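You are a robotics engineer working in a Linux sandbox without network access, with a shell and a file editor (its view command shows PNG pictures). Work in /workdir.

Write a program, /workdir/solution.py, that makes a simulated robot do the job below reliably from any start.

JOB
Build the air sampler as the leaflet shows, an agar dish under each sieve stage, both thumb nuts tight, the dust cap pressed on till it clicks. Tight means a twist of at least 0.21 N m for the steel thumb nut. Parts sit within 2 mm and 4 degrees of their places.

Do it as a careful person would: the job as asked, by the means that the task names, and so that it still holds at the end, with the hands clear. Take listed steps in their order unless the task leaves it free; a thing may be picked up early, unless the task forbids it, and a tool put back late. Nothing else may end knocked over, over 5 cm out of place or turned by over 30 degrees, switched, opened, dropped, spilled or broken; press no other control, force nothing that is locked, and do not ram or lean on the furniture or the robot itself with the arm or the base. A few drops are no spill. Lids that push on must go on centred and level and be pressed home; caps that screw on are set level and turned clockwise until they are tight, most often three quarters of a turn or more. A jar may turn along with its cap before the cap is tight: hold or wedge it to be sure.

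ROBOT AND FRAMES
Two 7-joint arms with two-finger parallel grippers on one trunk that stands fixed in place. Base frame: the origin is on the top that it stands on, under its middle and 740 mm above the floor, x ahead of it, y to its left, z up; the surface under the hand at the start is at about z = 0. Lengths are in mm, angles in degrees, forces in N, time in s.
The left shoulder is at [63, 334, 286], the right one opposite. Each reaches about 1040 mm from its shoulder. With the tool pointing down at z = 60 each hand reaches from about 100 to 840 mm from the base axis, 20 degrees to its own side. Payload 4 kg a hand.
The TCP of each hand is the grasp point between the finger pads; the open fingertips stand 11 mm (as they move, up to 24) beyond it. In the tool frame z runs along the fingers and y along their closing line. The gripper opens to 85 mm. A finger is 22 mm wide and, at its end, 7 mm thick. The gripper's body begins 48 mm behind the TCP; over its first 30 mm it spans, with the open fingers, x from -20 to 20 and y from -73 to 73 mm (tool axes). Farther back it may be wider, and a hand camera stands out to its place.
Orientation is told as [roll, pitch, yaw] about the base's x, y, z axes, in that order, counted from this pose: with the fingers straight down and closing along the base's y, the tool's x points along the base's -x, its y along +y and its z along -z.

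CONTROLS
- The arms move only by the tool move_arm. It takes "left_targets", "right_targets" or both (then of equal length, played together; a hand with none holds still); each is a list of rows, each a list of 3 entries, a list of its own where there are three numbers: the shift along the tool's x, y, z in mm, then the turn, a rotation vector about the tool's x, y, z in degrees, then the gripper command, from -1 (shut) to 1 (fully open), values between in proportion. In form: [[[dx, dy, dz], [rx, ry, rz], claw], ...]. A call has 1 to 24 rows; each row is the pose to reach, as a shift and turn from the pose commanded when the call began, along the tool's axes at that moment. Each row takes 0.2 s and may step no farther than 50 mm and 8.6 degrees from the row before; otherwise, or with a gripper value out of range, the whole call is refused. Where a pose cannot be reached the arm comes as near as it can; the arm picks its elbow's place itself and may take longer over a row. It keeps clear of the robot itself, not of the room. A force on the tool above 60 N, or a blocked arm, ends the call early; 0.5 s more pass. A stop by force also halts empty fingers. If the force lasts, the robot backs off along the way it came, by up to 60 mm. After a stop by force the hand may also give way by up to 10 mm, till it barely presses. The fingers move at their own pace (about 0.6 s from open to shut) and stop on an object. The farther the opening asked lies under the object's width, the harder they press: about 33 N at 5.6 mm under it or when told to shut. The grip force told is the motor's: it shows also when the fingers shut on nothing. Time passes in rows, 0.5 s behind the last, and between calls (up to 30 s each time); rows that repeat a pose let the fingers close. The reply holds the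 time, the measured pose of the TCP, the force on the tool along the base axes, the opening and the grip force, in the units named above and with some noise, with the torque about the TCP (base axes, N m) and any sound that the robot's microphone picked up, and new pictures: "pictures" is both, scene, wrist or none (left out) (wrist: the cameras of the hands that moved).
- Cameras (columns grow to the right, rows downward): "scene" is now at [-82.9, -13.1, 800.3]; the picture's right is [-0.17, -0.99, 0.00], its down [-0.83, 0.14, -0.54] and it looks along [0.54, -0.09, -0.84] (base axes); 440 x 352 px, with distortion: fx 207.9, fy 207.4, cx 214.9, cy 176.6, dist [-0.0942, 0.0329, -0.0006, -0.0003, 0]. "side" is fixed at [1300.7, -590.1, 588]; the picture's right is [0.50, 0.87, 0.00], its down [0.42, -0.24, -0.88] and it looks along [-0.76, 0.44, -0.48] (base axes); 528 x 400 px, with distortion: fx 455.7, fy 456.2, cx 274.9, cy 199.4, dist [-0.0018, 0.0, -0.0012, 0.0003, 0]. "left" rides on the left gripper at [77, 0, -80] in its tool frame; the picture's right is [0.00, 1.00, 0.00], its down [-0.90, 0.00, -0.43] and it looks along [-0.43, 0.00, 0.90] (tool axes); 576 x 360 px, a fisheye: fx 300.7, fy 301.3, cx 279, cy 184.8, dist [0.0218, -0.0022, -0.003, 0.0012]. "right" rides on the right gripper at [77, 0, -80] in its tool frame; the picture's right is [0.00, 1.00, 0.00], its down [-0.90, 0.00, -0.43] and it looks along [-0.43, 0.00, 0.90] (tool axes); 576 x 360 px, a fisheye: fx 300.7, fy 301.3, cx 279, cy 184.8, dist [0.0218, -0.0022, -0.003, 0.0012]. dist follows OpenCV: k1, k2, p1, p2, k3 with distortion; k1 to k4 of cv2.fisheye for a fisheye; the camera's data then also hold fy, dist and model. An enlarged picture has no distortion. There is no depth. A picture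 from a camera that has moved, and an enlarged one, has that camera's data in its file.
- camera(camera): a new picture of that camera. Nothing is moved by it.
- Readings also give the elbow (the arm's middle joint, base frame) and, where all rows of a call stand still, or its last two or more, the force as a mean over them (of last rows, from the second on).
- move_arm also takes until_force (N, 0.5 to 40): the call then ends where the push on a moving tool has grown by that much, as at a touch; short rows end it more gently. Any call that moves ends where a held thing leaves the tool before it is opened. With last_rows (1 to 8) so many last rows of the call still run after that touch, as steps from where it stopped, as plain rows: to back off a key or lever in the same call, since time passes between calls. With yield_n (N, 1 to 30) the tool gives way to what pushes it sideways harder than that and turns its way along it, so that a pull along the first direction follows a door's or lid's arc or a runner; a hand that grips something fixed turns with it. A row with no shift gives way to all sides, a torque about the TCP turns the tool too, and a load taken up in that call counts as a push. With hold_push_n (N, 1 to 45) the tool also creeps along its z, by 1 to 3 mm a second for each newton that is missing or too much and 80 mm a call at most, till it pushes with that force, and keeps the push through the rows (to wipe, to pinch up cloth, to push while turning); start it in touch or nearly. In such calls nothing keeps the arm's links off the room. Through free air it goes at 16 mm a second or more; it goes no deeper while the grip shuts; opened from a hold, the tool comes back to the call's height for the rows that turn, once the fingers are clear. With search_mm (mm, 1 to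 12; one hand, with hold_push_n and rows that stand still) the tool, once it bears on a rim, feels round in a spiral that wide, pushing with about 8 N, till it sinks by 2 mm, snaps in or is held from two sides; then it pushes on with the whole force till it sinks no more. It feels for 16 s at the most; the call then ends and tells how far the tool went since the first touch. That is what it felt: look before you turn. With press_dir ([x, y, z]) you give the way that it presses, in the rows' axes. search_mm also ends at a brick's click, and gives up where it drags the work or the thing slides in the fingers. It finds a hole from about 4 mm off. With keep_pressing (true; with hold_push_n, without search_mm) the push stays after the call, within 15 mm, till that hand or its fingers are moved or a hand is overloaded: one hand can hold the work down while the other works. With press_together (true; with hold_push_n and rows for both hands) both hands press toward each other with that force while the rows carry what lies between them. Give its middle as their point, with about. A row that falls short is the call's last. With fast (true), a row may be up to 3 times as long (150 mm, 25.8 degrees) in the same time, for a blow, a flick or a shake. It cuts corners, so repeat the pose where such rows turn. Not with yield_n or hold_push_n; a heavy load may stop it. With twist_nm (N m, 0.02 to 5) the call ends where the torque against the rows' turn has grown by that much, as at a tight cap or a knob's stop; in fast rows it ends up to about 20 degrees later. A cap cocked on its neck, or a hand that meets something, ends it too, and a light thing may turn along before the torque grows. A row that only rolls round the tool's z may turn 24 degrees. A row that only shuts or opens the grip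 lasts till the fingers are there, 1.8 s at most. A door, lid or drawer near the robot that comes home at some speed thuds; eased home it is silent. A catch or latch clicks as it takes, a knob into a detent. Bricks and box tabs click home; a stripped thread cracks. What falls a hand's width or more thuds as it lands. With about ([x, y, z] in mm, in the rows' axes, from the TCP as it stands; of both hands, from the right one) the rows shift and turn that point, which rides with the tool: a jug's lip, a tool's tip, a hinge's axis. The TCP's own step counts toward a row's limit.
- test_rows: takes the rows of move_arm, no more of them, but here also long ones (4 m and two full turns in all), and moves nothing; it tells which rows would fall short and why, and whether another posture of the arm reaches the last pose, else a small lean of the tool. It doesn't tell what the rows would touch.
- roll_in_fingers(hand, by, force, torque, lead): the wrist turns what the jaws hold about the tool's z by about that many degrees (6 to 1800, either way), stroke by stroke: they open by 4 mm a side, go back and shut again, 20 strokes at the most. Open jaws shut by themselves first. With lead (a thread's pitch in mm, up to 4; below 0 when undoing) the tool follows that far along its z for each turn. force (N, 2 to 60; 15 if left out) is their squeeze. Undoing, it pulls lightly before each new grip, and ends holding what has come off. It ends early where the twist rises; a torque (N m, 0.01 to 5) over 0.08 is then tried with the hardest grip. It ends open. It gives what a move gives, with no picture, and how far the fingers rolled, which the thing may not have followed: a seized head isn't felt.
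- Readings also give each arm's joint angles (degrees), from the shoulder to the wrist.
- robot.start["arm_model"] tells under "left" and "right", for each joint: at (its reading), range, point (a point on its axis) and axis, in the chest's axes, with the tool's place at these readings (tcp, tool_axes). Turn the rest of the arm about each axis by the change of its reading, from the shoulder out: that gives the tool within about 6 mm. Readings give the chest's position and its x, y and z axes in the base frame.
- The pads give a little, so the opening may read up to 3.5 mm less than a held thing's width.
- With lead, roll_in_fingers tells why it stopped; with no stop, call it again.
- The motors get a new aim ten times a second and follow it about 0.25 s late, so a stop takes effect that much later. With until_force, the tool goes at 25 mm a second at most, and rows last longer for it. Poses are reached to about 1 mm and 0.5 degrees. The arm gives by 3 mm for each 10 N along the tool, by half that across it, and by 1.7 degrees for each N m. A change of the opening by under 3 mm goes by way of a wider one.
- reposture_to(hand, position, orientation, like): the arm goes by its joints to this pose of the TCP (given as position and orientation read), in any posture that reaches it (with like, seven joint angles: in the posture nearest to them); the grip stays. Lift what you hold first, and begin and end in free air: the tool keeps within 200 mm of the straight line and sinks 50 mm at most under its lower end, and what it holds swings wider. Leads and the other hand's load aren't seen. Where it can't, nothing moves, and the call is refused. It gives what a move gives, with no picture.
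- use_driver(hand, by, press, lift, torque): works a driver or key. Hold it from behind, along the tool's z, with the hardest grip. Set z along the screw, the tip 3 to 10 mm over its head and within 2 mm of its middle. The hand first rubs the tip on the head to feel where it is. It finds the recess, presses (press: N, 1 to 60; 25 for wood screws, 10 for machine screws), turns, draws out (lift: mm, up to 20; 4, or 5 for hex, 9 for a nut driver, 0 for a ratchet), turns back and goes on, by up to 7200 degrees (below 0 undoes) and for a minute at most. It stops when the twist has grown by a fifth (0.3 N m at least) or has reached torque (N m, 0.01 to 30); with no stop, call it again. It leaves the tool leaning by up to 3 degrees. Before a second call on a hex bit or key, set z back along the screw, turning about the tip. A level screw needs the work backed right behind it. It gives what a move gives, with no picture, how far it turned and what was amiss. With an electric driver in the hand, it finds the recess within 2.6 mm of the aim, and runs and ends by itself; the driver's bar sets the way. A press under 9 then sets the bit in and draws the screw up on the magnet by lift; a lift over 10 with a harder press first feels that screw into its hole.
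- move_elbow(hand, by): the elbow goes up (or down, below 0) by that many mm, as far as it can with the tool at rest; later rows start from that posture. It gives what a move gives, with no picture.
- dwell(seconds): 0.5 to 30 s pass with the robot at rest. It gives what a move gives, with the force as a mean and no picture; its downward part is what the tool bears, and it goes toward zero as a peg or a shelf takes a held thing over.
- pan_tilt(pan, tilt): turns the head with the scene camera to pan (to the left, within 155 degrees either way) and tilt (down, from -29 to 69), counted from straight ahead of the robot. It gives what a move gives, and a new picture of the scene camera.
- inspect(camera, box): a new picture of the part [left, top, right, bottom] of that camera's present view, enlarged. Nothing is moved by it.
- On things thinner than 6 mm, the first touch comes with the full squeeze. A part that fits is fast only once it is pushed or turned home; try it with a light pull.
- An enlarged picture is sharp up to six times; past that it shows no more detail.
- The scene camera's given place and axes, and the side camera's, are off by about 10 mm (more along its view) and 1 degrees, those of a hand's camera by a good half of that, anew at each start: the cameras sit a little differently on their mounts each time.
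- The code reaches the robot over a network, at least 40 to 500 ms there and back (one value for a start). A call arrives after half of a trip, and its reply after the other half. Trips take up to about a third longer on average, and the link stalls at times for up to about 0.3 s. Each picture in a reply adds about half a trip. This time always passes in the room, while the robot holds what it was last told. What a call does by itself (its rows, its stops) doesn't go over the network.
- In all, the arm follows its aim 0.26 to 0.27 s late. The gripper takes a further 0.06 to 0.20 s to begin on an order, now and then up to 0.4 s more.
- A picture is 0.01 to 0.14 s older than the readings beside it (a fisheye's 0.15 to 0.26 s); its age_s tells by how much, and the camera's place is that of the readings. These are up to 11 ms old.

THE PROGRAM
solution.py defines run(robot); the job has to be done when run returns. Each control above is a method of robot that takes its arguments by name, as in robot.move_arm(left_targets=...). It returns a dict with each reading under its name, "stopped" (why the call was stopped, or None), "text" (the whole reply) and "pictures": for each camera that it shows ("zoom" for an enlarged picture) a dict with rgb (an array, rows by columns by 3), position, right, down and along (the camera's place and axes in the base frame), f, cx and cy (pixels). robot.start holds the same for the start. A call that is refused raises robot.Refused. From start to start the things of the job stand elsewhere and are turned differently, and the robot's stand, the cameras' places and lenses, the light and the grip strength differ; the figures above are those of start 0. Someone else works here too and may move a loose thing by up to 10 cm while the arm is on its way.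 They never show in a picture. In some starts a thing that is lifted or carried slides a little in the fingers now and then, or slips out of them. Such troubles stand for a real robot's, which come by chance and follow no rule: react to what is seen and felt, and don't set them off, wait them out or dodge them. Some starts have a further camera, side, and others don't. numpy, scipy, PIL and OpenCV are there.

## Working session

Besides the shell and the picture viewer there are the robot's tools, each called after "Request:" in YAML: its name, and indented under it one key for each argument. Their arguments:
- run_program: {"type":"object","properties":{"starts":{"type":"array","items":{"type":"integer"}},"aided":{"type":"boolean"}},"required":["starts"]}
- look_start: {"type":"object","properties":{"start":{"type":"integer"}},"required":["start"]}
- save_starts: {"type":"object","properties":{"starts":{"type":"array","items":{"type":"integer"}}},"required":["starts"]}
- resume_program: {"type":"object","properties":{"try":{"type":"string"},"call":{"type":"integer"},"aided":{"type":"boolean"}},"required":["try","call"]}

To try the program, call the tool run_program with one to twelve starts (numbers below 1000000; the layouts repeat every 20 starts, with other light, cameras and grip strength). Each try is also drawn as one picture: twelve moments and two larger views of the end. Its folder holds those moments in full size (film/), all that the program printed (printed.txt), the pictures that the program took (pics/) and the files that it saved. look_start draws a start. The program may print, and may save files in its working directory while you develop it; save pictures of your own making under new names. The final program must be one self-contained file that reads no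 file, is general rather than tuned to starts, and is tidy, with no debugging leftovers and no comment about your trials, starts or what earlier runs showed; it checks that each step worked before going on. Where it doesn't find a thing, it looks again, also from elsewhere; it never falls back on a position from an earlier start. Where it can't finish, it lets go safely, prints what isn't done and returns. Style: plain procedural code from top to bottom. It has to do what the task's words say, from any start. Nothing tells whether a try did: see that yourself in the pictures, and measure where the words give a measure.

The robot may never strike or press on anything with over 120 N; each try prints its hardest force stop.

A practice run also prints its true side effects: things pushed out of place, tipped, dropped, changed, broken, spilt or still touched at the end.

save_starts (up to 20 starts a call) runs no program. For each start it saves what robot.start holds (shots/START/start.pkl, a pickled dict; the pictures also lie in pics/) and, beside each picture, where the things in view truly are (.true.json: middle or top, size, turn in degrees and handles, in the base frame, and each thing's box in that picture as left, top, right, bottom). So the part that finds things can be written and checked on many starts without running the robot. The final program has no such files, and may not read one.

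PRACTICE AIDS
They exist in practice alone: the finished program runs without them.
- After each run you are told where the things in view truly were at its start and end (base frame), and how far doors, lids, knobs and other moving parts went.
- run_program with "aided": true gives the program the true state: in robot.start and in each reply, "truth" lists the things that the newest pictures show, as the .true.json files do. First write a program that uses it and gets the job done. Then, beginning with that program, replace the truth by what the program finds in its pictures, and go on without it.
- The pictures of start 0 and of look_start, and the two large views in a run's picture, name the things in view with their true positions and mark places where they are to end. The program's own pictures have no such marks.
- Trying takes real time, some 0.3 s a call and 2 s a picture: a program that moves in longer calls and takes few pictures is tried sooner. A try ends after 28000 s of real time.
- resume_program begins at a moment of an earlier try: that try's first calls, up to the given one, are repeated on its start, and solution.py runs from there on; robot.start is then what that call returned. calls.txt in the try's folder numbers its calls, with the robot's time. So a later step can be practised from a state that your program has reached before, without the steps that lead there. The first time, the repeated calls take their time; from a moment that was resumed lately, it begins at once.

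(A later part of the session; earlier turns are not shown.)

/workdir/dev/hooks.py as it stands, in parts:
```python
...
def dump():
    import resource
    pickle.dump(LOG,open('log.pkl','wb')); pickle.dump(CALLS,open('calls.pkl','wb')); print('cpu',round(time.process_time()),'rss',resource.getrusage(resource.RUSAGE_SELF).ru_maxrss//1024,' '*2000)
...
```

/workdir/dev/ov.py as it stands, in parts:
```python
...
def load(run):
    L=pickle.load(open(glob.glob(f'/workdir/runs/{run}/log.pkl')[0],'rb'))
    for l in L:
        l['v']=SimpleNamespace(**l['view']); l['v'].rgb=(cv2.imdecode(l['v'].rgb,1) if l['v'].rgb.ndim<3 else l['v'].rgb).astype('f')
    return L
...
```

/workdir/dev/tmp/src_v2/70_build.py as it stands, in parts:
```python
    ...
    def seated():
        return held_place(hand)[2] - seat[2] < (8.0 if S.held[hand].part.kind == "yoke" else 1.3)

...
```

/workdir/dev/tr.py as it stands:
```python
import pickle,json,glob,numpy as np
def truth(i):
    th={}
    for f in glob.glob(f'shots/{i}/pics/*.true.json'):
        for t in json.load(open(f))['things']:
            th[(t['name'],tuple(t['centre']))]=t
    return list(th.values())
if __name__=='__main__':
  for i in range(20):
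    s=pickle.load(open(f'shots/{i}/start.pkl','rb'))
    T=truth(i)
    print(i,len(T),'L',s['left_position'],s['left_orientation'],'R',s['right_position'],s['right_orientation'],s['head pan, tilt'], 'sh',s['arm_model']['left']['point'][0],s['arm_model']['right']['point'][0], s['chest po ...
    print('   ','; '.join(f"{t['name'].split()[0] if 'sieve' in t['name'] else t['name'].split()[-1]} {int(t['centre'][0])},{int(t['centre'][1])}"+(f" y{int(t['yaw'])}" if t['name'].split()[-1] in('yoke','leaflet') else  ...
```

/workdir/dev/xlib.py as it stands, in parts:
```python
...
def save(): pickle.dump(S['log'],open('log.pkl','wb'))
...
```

```bash
cd /workdir; cat dev/hooks.py; cat dev/t_5.py; ls dev dev/tmp | tr '\n' ' '; grep -n -B12 -A14 "closed to 0" runs/042_start200/printed.txt | cut -c1-200
```

```text
# ---- development hooks
import pickle,time,traceback,functools,os
np.set_printoptions(suppress=True,linewidth=220,precision=2)
LOG=[]; CALLS=[]; cv2.setNumThreads(1)
class Spy:
    def __init__(s,r): s.r=r; s.start=r.start; s.Refused=r.Refused; s.n=0; s.truth=[]; s.drop_in=None
    def __getattr__(s,k):
        f=getattr(s.r,k)
        def g(**a):
            cut=False
            if k=='move_arm' and s.drop_in is not None:
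                key=[x for x in a if 'targets' in x][0]; rows=a[key]
                if s.drop_in<len(rows):
                    rows=(rows+[rows[-1]]*5)[:min(24,s.drop_in+5)]; a[key]=[[r[0],r[1],min(1,r[2]+.45) if i>=s.drop_in else r[2]] for i,r in enumerate(rows)]; cut=True; s.drop_in=None
                else: s.drop_in-=len(rows)
            o=f(**a); s.n+=1
            if cut: o['stopped']='EMULATED: the held thing left the tool'
            CALLS.append((s.n,k,a,{x:y for x,y in o.items() if x not in('pictures','text','truth')}))
            if o.get('truth'): s.truth=o['truth']; watch(s)
            if k in('roll_in_fingers','move_elbow','dwell') or o.get('stopped') or any(x in a for x in('until_force','hold_push_n','twist_nm')) or o.get('heard'):
                h=a.get('hand') or ('left' if 'left_targets' in a else 'right')
                extra={x:y for x,y in o.items() if not x.startswith(('left','right','chest','head','stopped')) and x not in('pictures','text','truth','time_s','stopped')}
                print(f"   #{s.n} t{o.get('time_s')} {k}",{x:y for x,y in a.items() if 'targets' not in x},'stop:',(o.get('stopped') or '')[:75],'p',o.get(h+'_position'),'F',o.get(h+'_contact_force'),'T',o.get(h+'_torque'),'w',o.get(h+'_gripper_width'),extra or '')
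            return o
        return g
SEEN={}
def watch(s):
    if not hasattr(S,'held'): return
    for t in s.truth:
        c=np.array(t['centre']); L=SEEN.setdefault(t['name'],[]); many=5 if 'dish' in t['name'] else 2 if 'nut' in t['name'] else 1
        if any(np.linalg.norm(c-a)<2.5 and abs(t.get('tilt',0)-b)<4 for a,b in L): continue
        if any(S.held[h] is not None and np.linalg.norm(measured(h)[0]-c)<60 for h in HANDS): continue
        near_base=S.base is not None and np.linalg.norm(c[:2]-S.base[:2])<70 and t.get('tilt',0)<3
        mine=any(np.linalg.norm(p.place[:2]-c[:2])<6 for p in S.parts) and t.get('tilt',0)<3
        rest=abs(c[2]-t["size"][2]/2)<1.6 or t.get("tilt",0)>5
        if len(L)>=many and not mine and rest: print(f'   #{s.n} TRUTH NEW',t['name'],t['centre'],'tilt',t.get('tilt'))
        L.append((c,t.get('tilt',0)))
def true_near(kind,p):
    T=[t for t in S.robot.truth if upright_kind(kind) in t['name']]
    if not T: return None
    t=min(T,key=lambda t:np.linalg.norm(np.array(t['centre'])-p[:3])); return np.r_[np.array(t['centre'])-[0,0,KINDS[kind].height/2]-p[:3],wrap(2*(t['yaw']-p[3]))/2 if kind=='yoke' else t.get('tilt',0)]
def hook(name,after):
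    f=globals()[name]
    @functools.wraps(f)
    def g(*a,**k):
        o=f(*a,**k)
        try: after(o,*a,**k)
        except Exception as e: print('HOOK FAILED',name,repr(e))
        return o
    globals()[name]=g
def say(*a): print(f"#{S.robot.n} t{S.reading['time_s']:.0f}",*a)
def _zoom(o,hand,target,radius):
    o.n=S.robot.n; LAST[0]=o
    LOG.append(dict(n=o.n,view={k:(cv2.imencode('.png',v.astype('u1'))[1] if k=='rgb' else v) for k,v in vars(o).items()},target=np.array(target),radius=radius,mount=S.mount[hand].copy(),base=None if S.base is None else S.base.copy(),why=traceback.extract_stack()[-3].name,truth=S.robot.truth))
LAST=[None]
hook('zoom',_zoom)
hook('find_leaflet',lambda o:say('leaflet',S.leaflet[[0,1,3]]))
hook('look_closer_at_leaflet',lambda o,h:say('leaflet',S.leaflet[[0,1,3]]))
hook('find_base',lambda o:say('base',S.base[:4]))
hook('calibrate',lambda o,h:say('calib',h,len(S.calibration[h]),S.mount[h],S.base[:4]))
hook('calibrate_close_up',lambda o,h:say('calib2',h,len(S.calibration[h]),S.mount[h],S.base[:4]))
hook('take_stock',lambda o,h,c,r:say('stock',h,c[:2].round(),r,len(S.parts),'missing',missing() if r>130 else ''))
hook('approach',lambda o,p:say('APPROACH',p.name,p.kind*(p.kind in TOPPLED),o.hand,o.pose.round(),'open',round(o.opening),'skew',o.skew,'CRAMPED'*o.cramped,'merit',round(o.merit,1)))
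def _loc(o,h,p,r):
    LOG[-1].update(kind=p.kind,place=p.place.copy(),ok=o); say('locate',p.name,o,p.place[:4],'sup',round(support(LAST[0],p.kind,p.place),2),'true-',true_near(p.kind,p.place))
hook('locate',_loc)
def _load(o,h):
    hd=S.held[h]; pl=held_place(h); LOG[-1].update(kind=hd.part.kind,place=pl); say('load',hd.origin,'up',np.degrees(hd.axes[:2,2]),'sup',round(support(LAST[0],hd.part.kind,pl),2),'true-',true_near(hd.part.kind,pl))
hook('look_at_load',_load)
hook('pick_up',lambda o,p:say('picked',S.held[o.hand].origin,'w',S.reading[o.hand+'_gripper_width'],'f',S.reading[o.hand+'_gripper_force']))
hook('settle',lambda o,h,p,*a:say('settle err',np.r_[(measured_pose(h)-p)[:3],wrap((measured_pose(h)-p)[3:])]))
hook('start_thread',lambda o,h,seat,*a:say('thread',o,'off',(held_place(h)[:3]-seat)))
hook('press_on',lambda o,h,seat,*a:say('pressed',o,S.clicked,'off',(held_place(h)[:3]-seat)))
hook('press_top',lambda o,h,p,f:say('top',p.name,p.place[:3],'clicked',S.clicked))
hook('fetch_and_fit',lambda o,n:checkpoint(n))
hook('prepare',lambda o:checkpoint('prepared'))
_recover=recover
def recover():
    if S.base is not None: checkpoint('RECOVER')
    _recover()
hook('lower_onto',lambda o,h,seat,*a:say('lowered',o,'off',(held_place(h)[:3]-seat),'seat',seat))
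def checkpoint(tag):
    d={k:v for k,v in vars(S).items() if k!='robot'}
    d['calibration']={h:[] for h in d['calibration']}
    pickle.dump((d,S.robot.n),open(f'cp_{S.robot.n}.pkl','wb')); say('CHECKPOINT',tag)
def restore(robot,run,n):
    d,k=pickle.load(open(f'/workdir/runs/{run}/cp_{n}.pkl','rb')); S.fallen=[]; S.failed_grasps=[]; vars(S).update(d); S.robot=Spy(robot); S.robot.n=k; note(robot.start); [take_aim_from_reading(h) for h in HANDS]
def dump():
    import resource
    pickle.dump(LOG,open('log.pkl','wb')); pickle.dump(CALLS,open('calls.pkl','wb')); print('cpu',round(time.process_time()),'rss',resource.getrusage(resource.RUSAGE_SELF).ru_maxrss//1024,' '*2000)
def _fallen(o,views,part,kind):
    say('FALLEN',part.name,'guess',part.place[:3].round(),kind,'found',o.place,'score',round(o.score,2),'margin',round(certainty(o),2),'true-',None if o.place is None else true_near(kind,o.place))
hook('fallen_in',_fallen)
hook('tighten',lambda o,h,p:say('TIGHTEN',round(o,2),'turned',wrap(p[3]-S.aim[h][3]).round(),'grip',S.reading[h+'_gripper_force'],'el',np.linalg.norm(posture(h,p).elbow-S.reading[h+'_elbow']).round()))
hook('reposture',lambda o,h,p:S.base is not None and say('UNFLIP',h,p.round(),S.reading[h+'_joint angles']))
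hook('tip_forward',lambda o,h:say('TIP',h.part.kind,h.origin))
hook('release',lambda o,h,z:S.parts[-1].place[2]<1 and say('RELEASED',S.parts[-1].kind,S.parts[-1].place[:4],S.aim[h].round()))
_run=run
def run(robot):
    try: _run(Spy(robot))
    except Exception: traceback.print_exc(file=__import__('sys').stdout)
    say('END'); dump()
dev: __pycache__ build.sh e_det.py e_leaf.py ev.sh ev2.sh fake.py grip.py hooks.py lm.py m_left.png m_right.png m_scene.png m_side.png meas.py meas2.py meas3.py meas4.py mm.py mont.py ov.py rect.py sh.sh sol.py src t_1.py t_10.py t_11.py t_12.py t_13.py t_14.py t_2.py t_3.py t_4.py t_5.py t_6.py t_7.py t_8.py t_9.py t_survey.py tmp top.py tr.py x004.npy x004b.npy xlib.py  dev/tmp: R.npy ba.py before_wrap.py c1.py c2.py c3.py c4.py calls.py clean_1.py clean_2.py col.pkl cp.py dbg.py dishes.pkl e1.py e2.py e3.py e4.py e40.py e41.py e42.py e43.py e44.py e45.py e46.py e47.py e5.py e6.py e7.py e8.py ed1.py ed2.py ed3.py ed4.py ed5.py ed6.py edit.py m245.png names.py q1.py q10.py q11.py q12.py q13.py q14.py q15.py q16.py q2.py q3.py q4.py q5.py q6.pkl q6.py q7.py q8.py q9.py show1.py show2.py sol_v2.py src_v1 src_v2 src_v3 src_v4 u1.py u2.py u3.py u4.py u5.py u6.py u7.py u8.py v.png v1.py v10.py v11.py v12.py v13.py v14.py v15.py v16.py v17.py v18.py v2.py v3.py v4.py v5.py v6.py v7.py v8.py v9.py views.pkl w1.py w2.py w3.py w4.py w5.py 184-#296 t711 settle err [-0.01 -0.21  0.5  -0.11  0.  ]
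185-   #297 t716.3 move_arm {'until_force': np.float64(9.0)} stop: stopped in row 23 (right hand): the force on the tool changed by as much as p [550.2, -185.1, 192.9] F [0.0, -0.1, -0.3] T [0.01, -0.
186-#297 t716 lowered True off [-0.32 -0.51  0.1 ] seat [ 549.53 -186.35  135.  ]
187-#300 t720 locate cone True [ 549.52 -186.66  135.     40.  ] sup 0.62 true- [0.48 0.66 0.   0.  ]
188-#300 t720 CHECKPOINT cone
189-#301 t724 APPROACH yoke  right [809.  37.  27.  65.  32.] open 68 skew 30  merit 37.4
190-#302 t724 stock right [810.  41.] 125 15 missing 
191-#304 t728 locate yoke True [810.37  40.71   0.    94.97] sup 0.64 true- [0.63 1.29 0.   0.03]
192-#305 t730 settle err [ 0.79 -0.21 -0.26  0.19  0.1 ]
193-   #306 t731.8 move_arm {'until_force': 7.0} stop:  p [808.6, 37.1, 27.5] F [0.6, 0.7, -0.3] T [0.0, 0.0, 0.01] w 68.2 
194-   #307 TRUTH NEW black yoke [820.0, 43.0, 5.0] tilt 0
195-   #307 t733.5 move_arm {} stop: stopped in row 3 (right hand): the held thing left the tool; the commanded  p [811.2, 36.8, 35.8] F [0.1, -0.3, 0.6] T [-0.02, 0.05, -0.01] w 0.0 
196:the fingers closed to 0 mm on the yoke
197-#307 t734 CHECKPOINT RECOVER
198-#312 t742 APPROACH yoke  right [809.  37.  27.  65.  32.] open 68 skew 30  merit 37.4
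199-#313 t742 stock right [810.  41.] 125 15 missing 
200-#315 t746 locate yoke True [819.66  42.35   0.    84.22] sup 0.62 true- [ 0.34  0.65  0.   -0.22]
201-#316 t748 settle err [-0.84 -0.34  0.04 -0.12  0.1 ]
202-   #317 t749.9 move_arm {'until_force': 7.0} stop:  p [817.0, 39.6, 26.6] F [0.4, 0.4, 0.2] T [-0.01, 0.0, 0.02] w 68.5 
203-   #318 TRUTH NEW black yoke [822.0, 45.0, 6.0] tilt 3
204-   #319 t753.1 move_arm {} stop: stopped in row 4 (right hand): the held thing left the tool; the commanded  p [815.2, 39.8, 39.9] F [0.4, 0.2, 0.6] T [-0.07, 0.03, 0.01] w 0.0 
205-the yoke has slipped out of the fingers
206-#319 t753 CHECKPOINT RECOVER
207-   #320 TRUTH NEW black yoke [815.0, 48.0, 5.0] tilt 0
208-#327 t768 FALLEN yoke guess [819.  41.  -6.] yoke found [814.55  47.03   0.    63.77   0.     0.  ] score 0.69 margin 0.24 true- [0.45 0.97 0.   0.23]
209-#328 t773 APPROACH yoke  right [813.  43.  27.  64.  32.] open 50 skew 0  merit 37.6
210-#329 t773 stock right [815.  47.] 125 15 missing 
```

```bash
cd /workdir/runs; for d in 0[2-4]*; do n=$(grep -c "APPROACH yoke" $d/printed.txt); if grep -q "APPROACH yoke.*skew [1-9]" $d/printed.txt; then echo "== $d"; grep -E "APPROACH yoke|^the .*yoke|locate yoke|fell short" $d/printed.txt | sed -E 's/^#[0-9]+ t[0-9]+ //; s/ +/ /g; s/sup.*//' | cut -c1-90; fi; done 2>/dev/null | head -170
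```

```text
== 028_start73
APPROACH yoke right [ 40. 162. 25. 234. 0.] open 57 skew 15 merit 26.8
locate yoke True [ 40.25 161.52 0. 69.24] 
APPROACH yoke left [175. 101. 25. 255. 0.] open 50 skew 0 merit 38.5
locate yoke True [175.37 100.8 0. 75.27] 
locate yoke True [ 186.31 -150.45 165.5 -90.09] 
== 031_start100
APPROACH yoke right [810. 36. 27. 65. 32.] open 68 skew 30 merit 37.4
locate yoke True [811.38 40.63 0. 94.89] 
the fingers closed to 8 mm on the yoke
APPROACH yoke right [810. 37. 27. 65. 32.] open 68 skew 30 merit 37.4
the yoke needs another grasp
APPROACH yoke right [807. 43. 27. 67. 32.] open 50 skew 0 merit 37.4
locate yoke True [808.56 46.81 0. 66.81] 
APPROACH yoke right [ 500. -350. 25. -3. 0.] open 50 skew 0 merit 41.0
locate yoke True [ 500.19 -350.28 0. 177.34] 
locate yoke True [ 550.79 -185.55 165.5 0. ] 
== 031_start111
APPROACH yoke right [830. -96. 27. 65. 32.] open 68 skew 30 merit 36.7
locate yoke True [831.65 -93.42 0. 94.75] 
the fingers closed to 8 mm on the yoke
APPROACH yoke right [830. -97. 27. 65. 32.] open 68 skew 30 merit 36.7
the yoke needs another grasp
APPROACH yoke right [818. -88. 28. 65. 24.] open 50 skew 0 merit 37.3
locate yoke True [818.81 -86.31 0. 65.13] 
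APPROACH yoke right [275. -77. 25. 320. 0.] open 50 skew 0 merit 35.6
locate yoke True [275.99 -76.77 0. 140.04] 
locate yoke True [ 501.83 -185.1 165.5 0.28] 
== 032_start114
APPROACH yoke right [761. 32. 28. 81. 24.] open 68 skew 30 merit 36.9
the yoke needs another grasp
APPROACH yoke right [763. 32. 27. 81. 32.] open 68 skew 30 merit 36.3
locate yoke True [763.63 34.94 0. 111.06] 
the yoke has slipped out of the fingers
APPROACH yoke right [756. 36. 28. 75. 24.] open 57 skew 15 merit 37.2
locate yoke True [756.5 37.9 0. 90.43] 
APPROACH yoke right [ 375. -350. 25. 266. 0.] open 50 skew 0 merit 35.6
locate yoke True [ 375. -351.16 0. 87.46] 
locate yoke True [ 550.26 -186.47 165.5 0.06] 
== 032_start133
the right hand fell short of its goal
the left hand fell short of its goal
APPROACH yoke right [ 39. 162. 25. 234. 0.] open 57 skew 15 merit 26.2
locate yoke True [ 40.65 161.88 0. 69.38] 
APPROACH yoke left [175. 100. 25. 255. 0.] open 50 skew 0 merit 38.5
locate yoke True [175.62 102.43 0. 74.84] 
locate yoke True [ 184.83 -150.02 165.5 -90.06] 
== 035_start151
APPROACH yoke right [830. -98. 27. 65. 32.] open 68 skew 30 merit 36.7
locate yoke True [831.04 -94.44 0. 94.57] 
the fingers closed to 8 mm on the yoke
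APPROACH yoke right [829. -98. 27. 65. 32.] open 68 skew 30 merit 36.7
the yoke needs another grasp
APPROACH yoke right [821. -88. 28. 64. 24.] open 50 skew 0 merit 37.3
locate yoke True [822.05 -85.19 0. 64.41] 
APPROACH yoke right [275. -74. 25. 140. 0.] open 50 skew 0 merit 35.6
locate yoke True [275.23 -74.19 0. 139.55] 
locate yoke True [ 499.96 -186.15 165.5 0.52] 
== 035_start154
APPROACH yoke right [763. 34. 28. 80. 24.] open 68 skew 30 merit 37.0
the yoke needs another grasp
APPROACH yoke right [764. 32. 27. 81. 32.] open 68 skew 30 merit 36.3
locate yoke True [764.61 36.16 0. 111.18] 
the fingers closed to 0 mm on the yoke
the right hand fell short of its goal
APPROACH yoke right [764. 32. 27. 81. 32.] open 68 skew 30 merit 36.3
locate yoke True [760. 39.34 0. 88.82] 
the yoke has slipped out of the fingers
APPROACH yoke right [750. 46. 28. 67. 24.] open 50 skew 0 merit 31.0
locate yoke True [750.83 47.66 0. 67.24] 
APPROACH yoke right [ 375. -350. 25. 86. 0.] open 50 skew 0 merit 35.6
locate yoke True [ 375.55 -349.8 0. 86.29] 
locate yoke True [ 551.37 -184.63 165.5 0.11] 
== 035_start173
APPROACH yoke right [ 40. 162. 25. 234. 0.] open 57 skew 15 merit 26.4
locate yoke True [ 39.04 161.57 0. 69.3 ] 
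APPROACH yoke left [174. 100. 25. 255. 0.] open 50 skew 0 merit 38.5
locate yoke True [172.95 97.8 0. 74.95] 
locate yoke True [ 184.9 -151.21 165.5 -90.19] 
== 039_start180
APPROACH yoke right [809. 39. 27. 65. 32.] open 68 skew 30 merit 37.4
locate yoke True [810.2 41.89 0. 94.98] 
the yoke has slipped out of the fingers
APPROACH yoke right [803. 42. 27. 72. 40.] open 50 skew 0 merit 36.3
locate yoke True [804.43 47.97 0. 72.44] 
APPROACH yoke right [ 500. -350. 25. 87. 0.] open 50 skew 0 merit 35.6
locate yoke True [ 499.32 -349.54 0. 87.44] 
locate yoke True [ 549.27 -184.88 165.5 -0.28] 
== 041_start191
APPROACH yoke right [828. -96. 27. 65. 32.] open 68 skew 30 merit 36.7
locate yoke True [830.02 -94.29 0. 94.66] 
the yoke has slipped out of the fingers
APPROACH yoke right [817. -92. 27. 76. 32.] open 50 skew 0 merit 36.2
locate yoke True [816.71 -88.17 0. 75.91] 
APPROACH yoke right [ 451. -350. 25. 267. 0.] open 50 skew 0 merit 35.6
locate yoke True [ 449.61 -349.48 0. 87. ] 
locate yoke True [ 497.94 -185.35 165.5 0.03] 
== 041_start193
APPROACH yoke right [ 40. 162. 25. 234. 0.] open 57 skew 15 merit 26.4
locate yoke True [ 39.37 163.14 0. 69.22] 
APPROACH yoke left [175. 101. 25. 255. 0.] open 50 skew 0 merit 38.5
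locate yoke True [176.04 101.62 0. 74.79] 
locate yoke True [ 185.36 -150.18 165.5 -89.62] 
== 041_start194
APPROACH yoke right [763. 32. 27. 81. 32.] open 68 skew 30 merit 36.3
locate yoke True [763.42 36.07 0. 111.17] 
APPROACH yoke right [ 501. -350. 25. -3. 0.] open 50 skew 0 merit 41.0
locate yoke True [ 504.36 -349.43 0. 2.82] 
locate yoke True [ 549.2 -185.55 165.5 -0.09] 
== 042_start200
APPROACH yoke right [809. 37. 27. 65. 32.] open 68 skew 30 merit 37.4
locate yoke True [810.37 40.71 0. 94.97] 
the fingers closed to 0 mm on the yoke
APPROACH yoke right [809. 37. 27. 65. 32.] open 68 skew 30 merit 37.4
locate yoke True [819.66 42.35 0. 84.22] 
the yoke has slipped out of the fingers
APPROACH yoke right [813. 43. 27. 64. 32.] open 50 skew 0 merit 37.6
locate yoke True [814.51 47.07 0. 63.74] 
APPROACH yoke right [ 625. -374. 25. -5. 0.] open 50 skew 0 merit 41.0
locate yoke True [ 625.92 -375.39 0. 175.41] 
locate yoke True [ 550.2 -186.64 165.5 -0.07] 
== 042_start213
the right hand fell short of its goal
APPROACH yoke right [ 40. 162. 25. 234. 0.] open 57 skew 15 merit 26.6
locate yoke True [ 38.93 161.32 0. 69.32] 
APPROACH yoke left [176. 99. 25. 255. 0.] open 50 skew 0 merit 38.5
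locate yoke True [175.41 98.07 0. 74.93] 
locate yoke True [ 185.41 -149.57 165.5 -90.06] 
== 042_start233
APPROACH yoke right [ 41. 163. 25. 234. 0.] open 57 skew 15 merit 27.1
locate yoke True [ 40.46 163.38 0. 69.19] 
APPROACH yoke left [175. 101. 25. 255. 0.] open 50 skew 0 merit 38.5
locate yoke True [176.07 103.51 0. 75.47] 
the left hand fell short of its goal
```

```bash
cd /workdir; cat dev/src/20_geom.py; cat dev/tmp/e47.py; cat dev/tmp/cp.py
```

```text
# ---------------------------------------------------------------- geometry and arm model

def wrap(angle):
    return (np.asarray(angle) + 180.0) % 360.0 - 180.0


def compass(angle):
    """Level unit vectors in the given directions."""
    angle = np.radians(angle)
    return np.stack([np.cos(angle), np.sin(angle), np.zeros_like(angle)], -1)


def bearing(vector):
    return np.degrees(np.arctan2(vector[..., 1], vector[..., 0]))


def rotation(vector):
    return cv2.Rodrigues(np.radians(np.array(vector, float)))[0]


def turn_between(axes, other):
    """The rotation vector, along the first axes, that turns them into the other."""
    return Rotation.from_matrix(axes.T @ other).as_rotvec(degrees=True)


def place_at(x, y, z=0.0, yaw=0.0):
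    return np.array([x, y, z, yaw, 0.0, 0.0])


def place_axes(place):
    return rotation([place[4], place[5], 0.0]) @ rotation([0.0, 0.0, place[3]])


def placed(points, place):
    return place[:3] + points @ place_axes(place).T


def tool_axes(pose):
    """The tool's x, y and z as columns, for one pose or for many."""
    out, lean = compass(pose[..., 3]), np.radians(pose[..., 4:5])
    x = out * np.cos(lean) + UP[:3] * np.sin(lean)
    z = out * np.sin(lean) - UP[:3] * np.cos(lean)
    return np.stack([x, np.cross(z, x), z], -1)


def fingertip(opening):
    """How far the fingertips stand beyond the TCP: they swing forward as they close."""
    return np.sqrt(57.5 ** 2 - (opening / 2 - 5.5) ** 2) - 33.0


def posture(hand, poses):
    """The elbow-up posture for each pose, and whether it keeps away from the arm's limits."""
    axes = tool_axes(poses)
    x, z = axes[..., 0], axes[..., 2]
    reach = poses[..., :3] - WRIST_TO_TCP * z - SHOULDER[hand]
    radius, span = np.hypot(reach[..., 0], reach[..., 1]), np.linalg.norm(reach, axis=-1)
    bend = np.arccos(np.clip((span ** 2 - UPPER_ARM ** 2 - FOREARM ** 2) / (2 * UPPER_ARM * FOREARM), -1, 1))
    lift = np.arctan2(radius, reach[..., 2]) - np.arctan2(FOREARM * np.sin(bend), UPPER_ARM + FOREARM * np.cos(bend))
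    swing = bearing(reach)
    out, across = compass(swing), compass(swing + 90)
    forearm = out * np.sin(lift + bend)[..., None] + UP[:3] * np.cos(lift + bend)[..., None]
    under = np.cross(across, forearm)
    z_under, z_across = (z * under).sum(-1), (z * across).sum(-1)
    sign = np.where(z_under < 0, -1.0, 1.0)
    roll = np.arctan2(sign * z_across, sign * z_under)
    flex = sign * np.degrees(np.arccos(np.clip((z * forearm).sum(-1), -1, 1)))
    hinge = across * np.cos(roll)[..., None] - under * np.sin(roll)[..., None]
    twist = np.degrees(np.arctan2((x * hinge).sum(-1), (x * np.cross(z, hinge)).sum(-1)))
    in_plane = np.abs(z_across) < 0.2
    turned = np.abs(np.where(in_plane, wrap(poses[..., 3] - swing), twist))
    slack = np.min([(radius - 90) / 20, (span - 250) / 8, (731 - span) / 4, (116 - np.abs(flex)) / 8,
                    (168 - turned) / 13, (160 - np.abs(swing)) / 10,
                    np.maximum((0.28 - np.abs(z_across)) / 0.1, z_under / 0.15)], axis=0)
    mirror = -SIDE[hand]
    joints = np.stack([mirror * swing, np.degrees(lift), 0 * swing, np.degrees(bend),
                       -mirror * np.degrees(roll), flex, mirror * twist], -1)
    elbow = SHOULDER[hand] + UPPER_ARM * (out * np.sin(lift)[..., None] + UP[:3] * np.cos(lift)[..., None])
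    return SimpleNamespace(good=slack > 1, passable=slack > 0, joints=joints, elbow=elbow,
                           wrist=reach + SHOULDER[hand], span=span, turned=turned)


def to_polar(hand, pose):
    """A pose as the wrist's radius and swing about the shoulder, height, relative heading and lean."""
    reach = pose[:3] - WRIST_TO_TCP * tool_axes(pose)[:, 2] - SHOULDER[hand]
    swing = bearing(reach)
    return np.array([np.hypot(reach[0], reach[1]), swing, pose[2], wrap(pose[3] - swing), pose[4]])


def from_polar(hand, polar):
    heading, lean = polar[..., 1] + polar[..., 3], polar[..., 4]
    flat = (SHOULDER[hand] + polar[..., :1] * compass(polar[..., 1])
            + WRIST_TO_TCP * np.sin(np.radians(lean))[..., None] * compass(heading))
    return np.stack([flat[..., 0], flat[..., 1], polar[..., 2], heading, lean], -1)


# ---------------------------------------------------------------- obstacles

def lattice(low, high, step=12.0):
    """Spheres of radius 0 that fill a box."""
    ticks = [np.linspace(a, b, int(np.ceil(abs(b - a) / step)) + 1) for a, b in zip(low, high)]
    return np.stack(np.meshgrid(*ticks, [0.0]), -1).reshape(-1, 4)


def hand_spheres(opening):
    """The hand as spheres [x, y, z, radius] in the tool frame."""
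    half, tip = opening / 2, fingertip(opening)
    finger = [lattice((-11, half, tip), (11, half + 7, tip)),
              lattice((-11, half, tip - 30), (11, half + 14, tip - 6))]
    for share in np.linspace(0, 1, 5):
        z, outer = (1 - share) * (tip - 39) - share * 92, (1 - share) * (half + 31) + share * 68
        finger += [lattice((-15, outer, z), (15, outer, z), 15), lattice((-20, outer - 30, z), (20, outer - 15, z), 20)]
    finger = np.vstack(finger)
    wrist = [[0, 0, -110, 40], [0, 0, -135, 41]] + [[0, 0, z, 48] for z in np.linspace(-170, -WRIST_TO_TCP, 5)]
    return np.vstack([finger, finger * [1, -1, 1, 1], wrist] + [lattice(*box, 22) for box in HAND_BOXES])


def load_spheres(held):
    """The held part's underside as spheres in the tool frame."""
    kind = KINDS[held.part.kind]
    if kind.half_length:
        rim = lattice((-kind.half_length, -kind.radius, 0), (kind.half_length, kind.radius, 0))[:, :3]
    else:
        rim = np.vstack([kind.radius * compass(np.arange(0, 360, 22.5)), [[0, 0, 0]]])
    return np.c_[held.origin + rim @ held.axes.T, np.zeros(len(rim))]


def column(centre, radius, top, bottom=-50.0):
    """An upright obstacle: x, y, yaw, half length, half width, rounding, bottom, top."""
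    return [centre[0], centre[1], 0.0, 0.0, 0.0, radius, bottom, top]


def block(centre, yaw, half_length, half_width, top, bottom=-50.0):
    return [centre[0], centre[1], yaw, half_length, half_width, 0.0, bottom, top]


def rod_places():
    return [S.base[:3] + sign * ROD_OFFSET * compass(S.base[3]) for sign in (1, -1)]


def part_obstacles(part, bottom=-50.0):
    kind, place = KINDS[part.kind], part.place
    if kind.half_length:
        return [block(place, place[3], kind.half_length, kind.radius, place[2] + kind.height, bottom)]
    if part.kind == "cone":
        return [column(place, radius, place[2] + top, bottom) for radius, top in ((27, 20), (21, 30), (8, 56))]
    return [column(place, kind.radius, place[2] + kind.height, bottom)]


def leaflet_obstacles():
    back = compass(S.leaflet[3] + 90)
    return [block(S.leaflet[:3] + back * (depth + 200) / 2, S.leaflet[3], 225, (215 - depth) / 2, 2 * depth + 30)
            for depth in range(0, 135, 15)]


def outer_side_open(hand):
    """The leaflet has its back to the wall; the arm on that side must not swing outward."""
    return S.leaflet is not None and SIDE[hand] * compass(S.leaflet[3] + 90)[1] < 0.5


def rest_pose(hand):
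    swing = SIDE[hand] * (50.0 if outer_side_open(hand) else -14.0)
    return from_polar(hand, np.array([290.0, swing, 420.0, 0.0, 0.0]))


def obstacles(hand, skip=(), other_parked=False):
    """All that is known to stand in this hand's way, but for the parts to skip."""
    found = [column((0, 0), 54, 48), block((-24, 0), 0, 98, 28, 102), column((-85, 0), 80, 900, 720)]
    found += [column((-10 - 0.13 * (z - 50), 0), 28, z + 100, z) for z in range(100, 800, 100)]
    for other in HANDS:
        found += [column(SHOULDER[other], 49, 200), column(SHOULDER[other], 75, 345, 200)]
        if not outer_side_open(other):
            found.append(block((0, SIDE[other] * 900), 0, 2000, 495, 2000))
        if other != hand:
            pose = rest_pose(other) if other_parked else S.aim[other]
            arm = posture(other, pose)
            found.append(column(pose, 100, pose[2] + 350, pose[2] - 30))
            links = np.vstack([np.linspace(SHOULDER[other], arm.elbow, 6), np.linspace(arm.elbow, arm.wrist, 5)])
            found += [column(point, 65, point[2] + 65, point[2] - 65) for point in links]
    if S.leaflet is None:
        return np.array(found + [block((0, 0), 0, 2000, 2000, 280)])
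    found += leaflet_obstacles()
    if S.base is None:
        return np.array(found + [block((0, 0), 0, 2000, 2000, STUD_Z + 20)])
    found += [block(S.base, S.base[3], *PLATE_HALF, PLATE_TOP + 0.5), column(S.base, 32, SEAT_Z),
              column(S.base, 23, SEAT_Z + SPIGOT), block(S.base, S.base[3], 6, 56, 24)]
    found += [column(placed(np.array([x, y, 0]), S.base), 6, PLATE_TOP + 3) for x, y in product((-86, 86), (-41, 41))]
    for rod in rod_places():
        found += [column(rod, 8, COLLAR_Z), column(rod, 4, STUD_Z)]
    for part in S.parts + [S.stray]:
        if part is not None and not any(part is other for other in skip):
            found += part_obstacles(part, part.place[2] - 3 if part.fitted else -50.0)
    return np.array(found)


def distances(points, things):
    """Signed distances of points (rows) from obstacles (columns)."""
    things = things.astype(np.float32)
    points = points.astype(np.float32)
    cos, sin = np.cos(np.radians(things[:, 2])), np.sin(np.radians(things[:, 2]))
    dx, dy, z = points[:, :1] - things[:, 0], points[:, 1:2] - things[:, 1], points[:, 2:3]
    along = np.maximum(np.abs(dx * cos + dy * sin) - things[:, 3], 0)
    across = np.maximum(np.abs(dy * cos - dx * sin) - things[:, 4], 0)
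    level = np.sqrt(along ** 2 + across ** 2) - things[:, 5]
    upright = np.maximum(z - things[:, 7], things[:, 6] - z)
    return np.maximum(level, upright)


def slim_gaps(poses, things):
    """For each pose, the gap between the hand's boxes and columns so slim that they would fit between its spheres."""
    chain = np.array([[x, y, z, radius] for x, y, _, _, _, radius, _, top in things if 0 < radius < 15
                      for z in np.arange(top - radius / 2, 0, -6.0)]).reshape(-1, 4)
    local = ((chain[:, :3] - poses[:, None, :3]) @ tool_axes(poses))[:, :, None]
    outside = np.maximum(np.maximum(HAND_BOXES[:, 0] - local, local - HAND_BOXES[:, 1]), 0)
    return (np.linalg.norm(outside, axis=-1) - chain[:, 3:]).min((1, 2), initial=40.0)


def clearance(hand, poses, opening, things, held=None):
    """For each pose, the least gap (up to 40 mm) between the arm with its load and the obstacles."""
    spheres = hand_spheres(opening)
    if held is not None:
        spheres = np.vstack([spheres, load_spheres(held)])
    arm = posture(hand, poses)
    shares = np.linspace(0.2, 1.0, 5)[:, None]
    radii = np.r_[spheres[:, 3], np.full(len(shares), 55.0)]
    behind_fingers = np.r_[spheres[:, 2] < -45, np.ones(len(shares), bool)]
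    gaps = slim_gaps(poses, things)
    for i, (pose, axes) in enumerate(zip(poses, tool_axes(poses))):
        points = np.vstack([pose[:3] + spheres[:, :3] @ axes.T, arm.wrist[i] + shares * (arm.elbow[i] - arm.wrist[i])])
        spine = np.vstack([pose[:3] - 70 * axes[:, 2], arm.wrist[i], points[-3], points[-1]])
        near = things[distances(spine, things).min(0) < 175]
        gap = (distances(points, near) - radii[:, None]).min() if len(near) else 40.0
        gaps[i] = min(gaps[i], gap, (points[:, 2] - radii)[behind_fingers].min())
    return gaps


from edit import *
sub(H,'''class Hopeless(Exception):''','''class FellShort(Setback):
    """The arm touched nothing, but could not reach its pose."""


class Hopeless(Exception):''')
sub(M,'raise Setback(f"the {hand} hand fell short of its goal")','raise FellShort(f"the {hand} hand fell short of its goal")')
f='../src/'+M; s=open(f).read(); a=s.index('def travel('); b=s.index('def park(')
open(f,'w').write(s[:a]+'''def wound_up(hand):
    """Whether the rows have turned the arm right round, towards the limits of its joints."""
    return (np.abs(S.reading[hand + "_joint angles"])[[0, 2, 4]] > (170, 100, 130)).any()


def unwind(hand):
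    """Turns the arm back by its joints, high above the bench. With a joint at its limit, it rises only bit by bit."""
    high = from_polar(hand, np.array([420.0, np.clip(to_polar(hand, S.aim[hand])[1], -65, 65), 420.0, 0.0, 0.0]))
    for _ in range(15):
        try:
            take_route(hand, high)
        except Blocked:
            return
        except FellShort:
            pass
        if S.aim[hand][2] > 300:
            reposture(hand, high)
            return


def travel(hand, goal, opening=None):
    """Takes a route to the pose, and sees to it that an empty hand arrives with its arm unwound."""
    take_route(hand, goal, opening)
    if S.held[hand] is None and wound_up(hand):
        unwind(hand)
        take_route(hand, goal)


'''+s[b:])
sub(B,'''        withdraw(hand)
        if S.held''','''        withdraw(hand)
        if wound_up(hand):
            unwind(hand)
        if S.held''')
sub(N,'''    if standing(part):
        take_stock(hand, part.place, 125)
    if not known''','''    if standing(part):
        take_stock(hand, part.place, 125)
    elif not locate(hand, part, 12):
        lose_track(part)
        raise Setback(f"the {part.name} is not where it was")
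    if not known''')
import sys; sys.path.insert(0,'/workdir/dev')
from ov import *
def cp(run,n):
    d,k=pickle.load(open(f'/workdir/runs/{run}/cp_{n}.pkl','rb')); vars(S).update(d)
```

```bash
cd /workdir/dev; cat ov.py | head -50; cat > tmp/x1.py <<'E'
import sys,glob; sys.path.insert(0,'/workdir/dev')
from ov import *
from PIL import Image, ImageDraw
out=[]
for f in sorted(glob.glob('/workdir/runs/04[12]_*/log.pkl'))+sorted(glob.glob('/workdir/runs/03[59]_*/log.pkl')):
    L=pickle.load(open(f,'rb'))
    for e in L:
        if e.get('ok') is not None and e.get('kind') in('dish','stage') and e['place'][2]>25:
            e['run']=f.split('/')[-2]; e.pop('truth'); out.append(e)
pickle.dump(out,open('tmp/seated.pkl','wb')); print(len(out))
sel=[e for e in out if e['kind']=='dish' and e['place'][2]>90][:24]
W=Image.new('RGB',(6*270,4*270))
for i,e in enumerate(sel):
    im=Image.fromarray(cv2.imdecode(e['view']['rgb'],1)); im.thumbnail((270,270)); W.paste(im,((i%6)*270,(i//6)*270))
W.save('tmp/v.png')
E
python3 tmp/x1.py
```

```text
import sys,os,pickle,time,glob; os.chdir('/workdir'); sys.path[:0]=['/workdir/dev']
from sol import *
import sol
np.set_printoptions(suppress=True,linewidth=200,precision=2)
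S.mount={c:np.zeros(7) for c in('left','right','scene')}
def load(run):
    L=pickle.load(open(glob.glob(f'/workdir/runs/{run}/log.pkl')[0],'rb'))
    for l in L:
        l['v']=SimpleNamespace(**l['view']); l['v'].rgb=(cv2.imdecode(l['v'].rgb,1) if l['v'].rgb.ndim<3 else l['v'].rgb).astype('f')
    return L
def draw(v,items,size=576,tag=''):
    k=size/v.rgb.shape[1]; im=cv2.resize(v.rgb[:,:,::-1].astype('u1'),None,fx=k,fy=k,interpolation=cv2.INTER_CUBIC if k>1 else cv2.INTER_AREA)
    for kind,place in items:
        px=outline_in(v,kind,place).pixels
        for p in px[::2]: cv2.circle(im,tuple(int(a) for a in ((p+.5)*k-.5)*16),12,(255,0,255),-1,cv2.LINE_AA,4)
    cv2.putText(im,tag,(3,14),0,0.5,(0,0,255),1); return im
def sheet(ims,cols):
    h=max(i.shape[0] for i in ims); w=max(i.shape[1] for i in ims); M=np.zeros((h*-(-len(ims)//cols),w*cols,3),'u1')
    for k,im in enumerate(ims): M[k//cols*h:k//cols*h+im.shape[0],k%cols*w:k%cols*w+im.shape[1]]=im
    if os.path.exists('/workdir/dev/a.png'): os.remove('/workdir/dev/a.png')
    cv2.imwrite('/workdir/dev/a.png',M)
def old_views(run='004_start0'):
    V={}
    for l in pickle.load(open(f'/workdir/runs/{run}/log.pkl','rb')):
        k=l.get('pic')
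        if k is None: continue
        u,_,w=np.linalg.svd(np.array([k['right'],k['down'],k['along']]).T)
        V[l['tag']]=SimpleNamespace(camera='right',rgb=np.asarray(k['rgb']).astype('f'),f=k['f'],position=np.array(k['position']),axes=u@w,middle=np.array([k['cx'],k['cy']]),tool=l['pose'],opening=85.)
    return V
if os.path.exists('/workdir/dev/a.png'): os.remove('/workdir/dev/a.png')
from tr import truth
def centre_on(v,z):
    d=v.axes@np.r_[(np.array(v.rgb.shape[1::-1])/2-v.middle)/v.f,1]; return v.position+d*(z-v.position[2])/d[2]Traceback (most recent call last):
  File "/workdir/dev/tmp/x1.py", line 10, in <module>
    pickle.dump(out,open('tmp/seated.pkl','wb')); print(len(out))
                    ~~~~^^^^^^^^^^^^^^^^^^^^^^^
FileNotFoundError: [Errno 2] No such file or directory: 'tmp/seated.pkl'
```

View /workdir/dev/tmp/v.png

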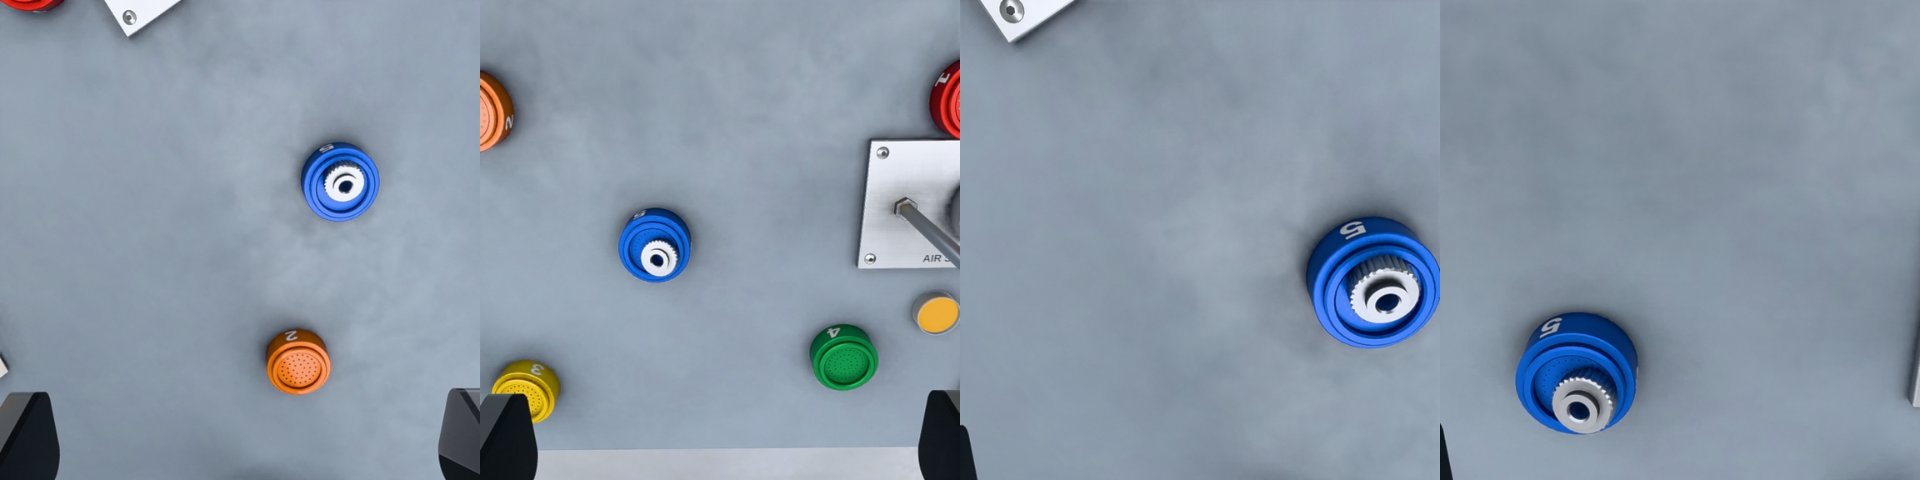

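```bash
cd /workdir/dev; sed -i "s#'tmp/#'dev/tmp/#g" tmp/x1.py; python3 tmp/x1.py
```

```text
467
```

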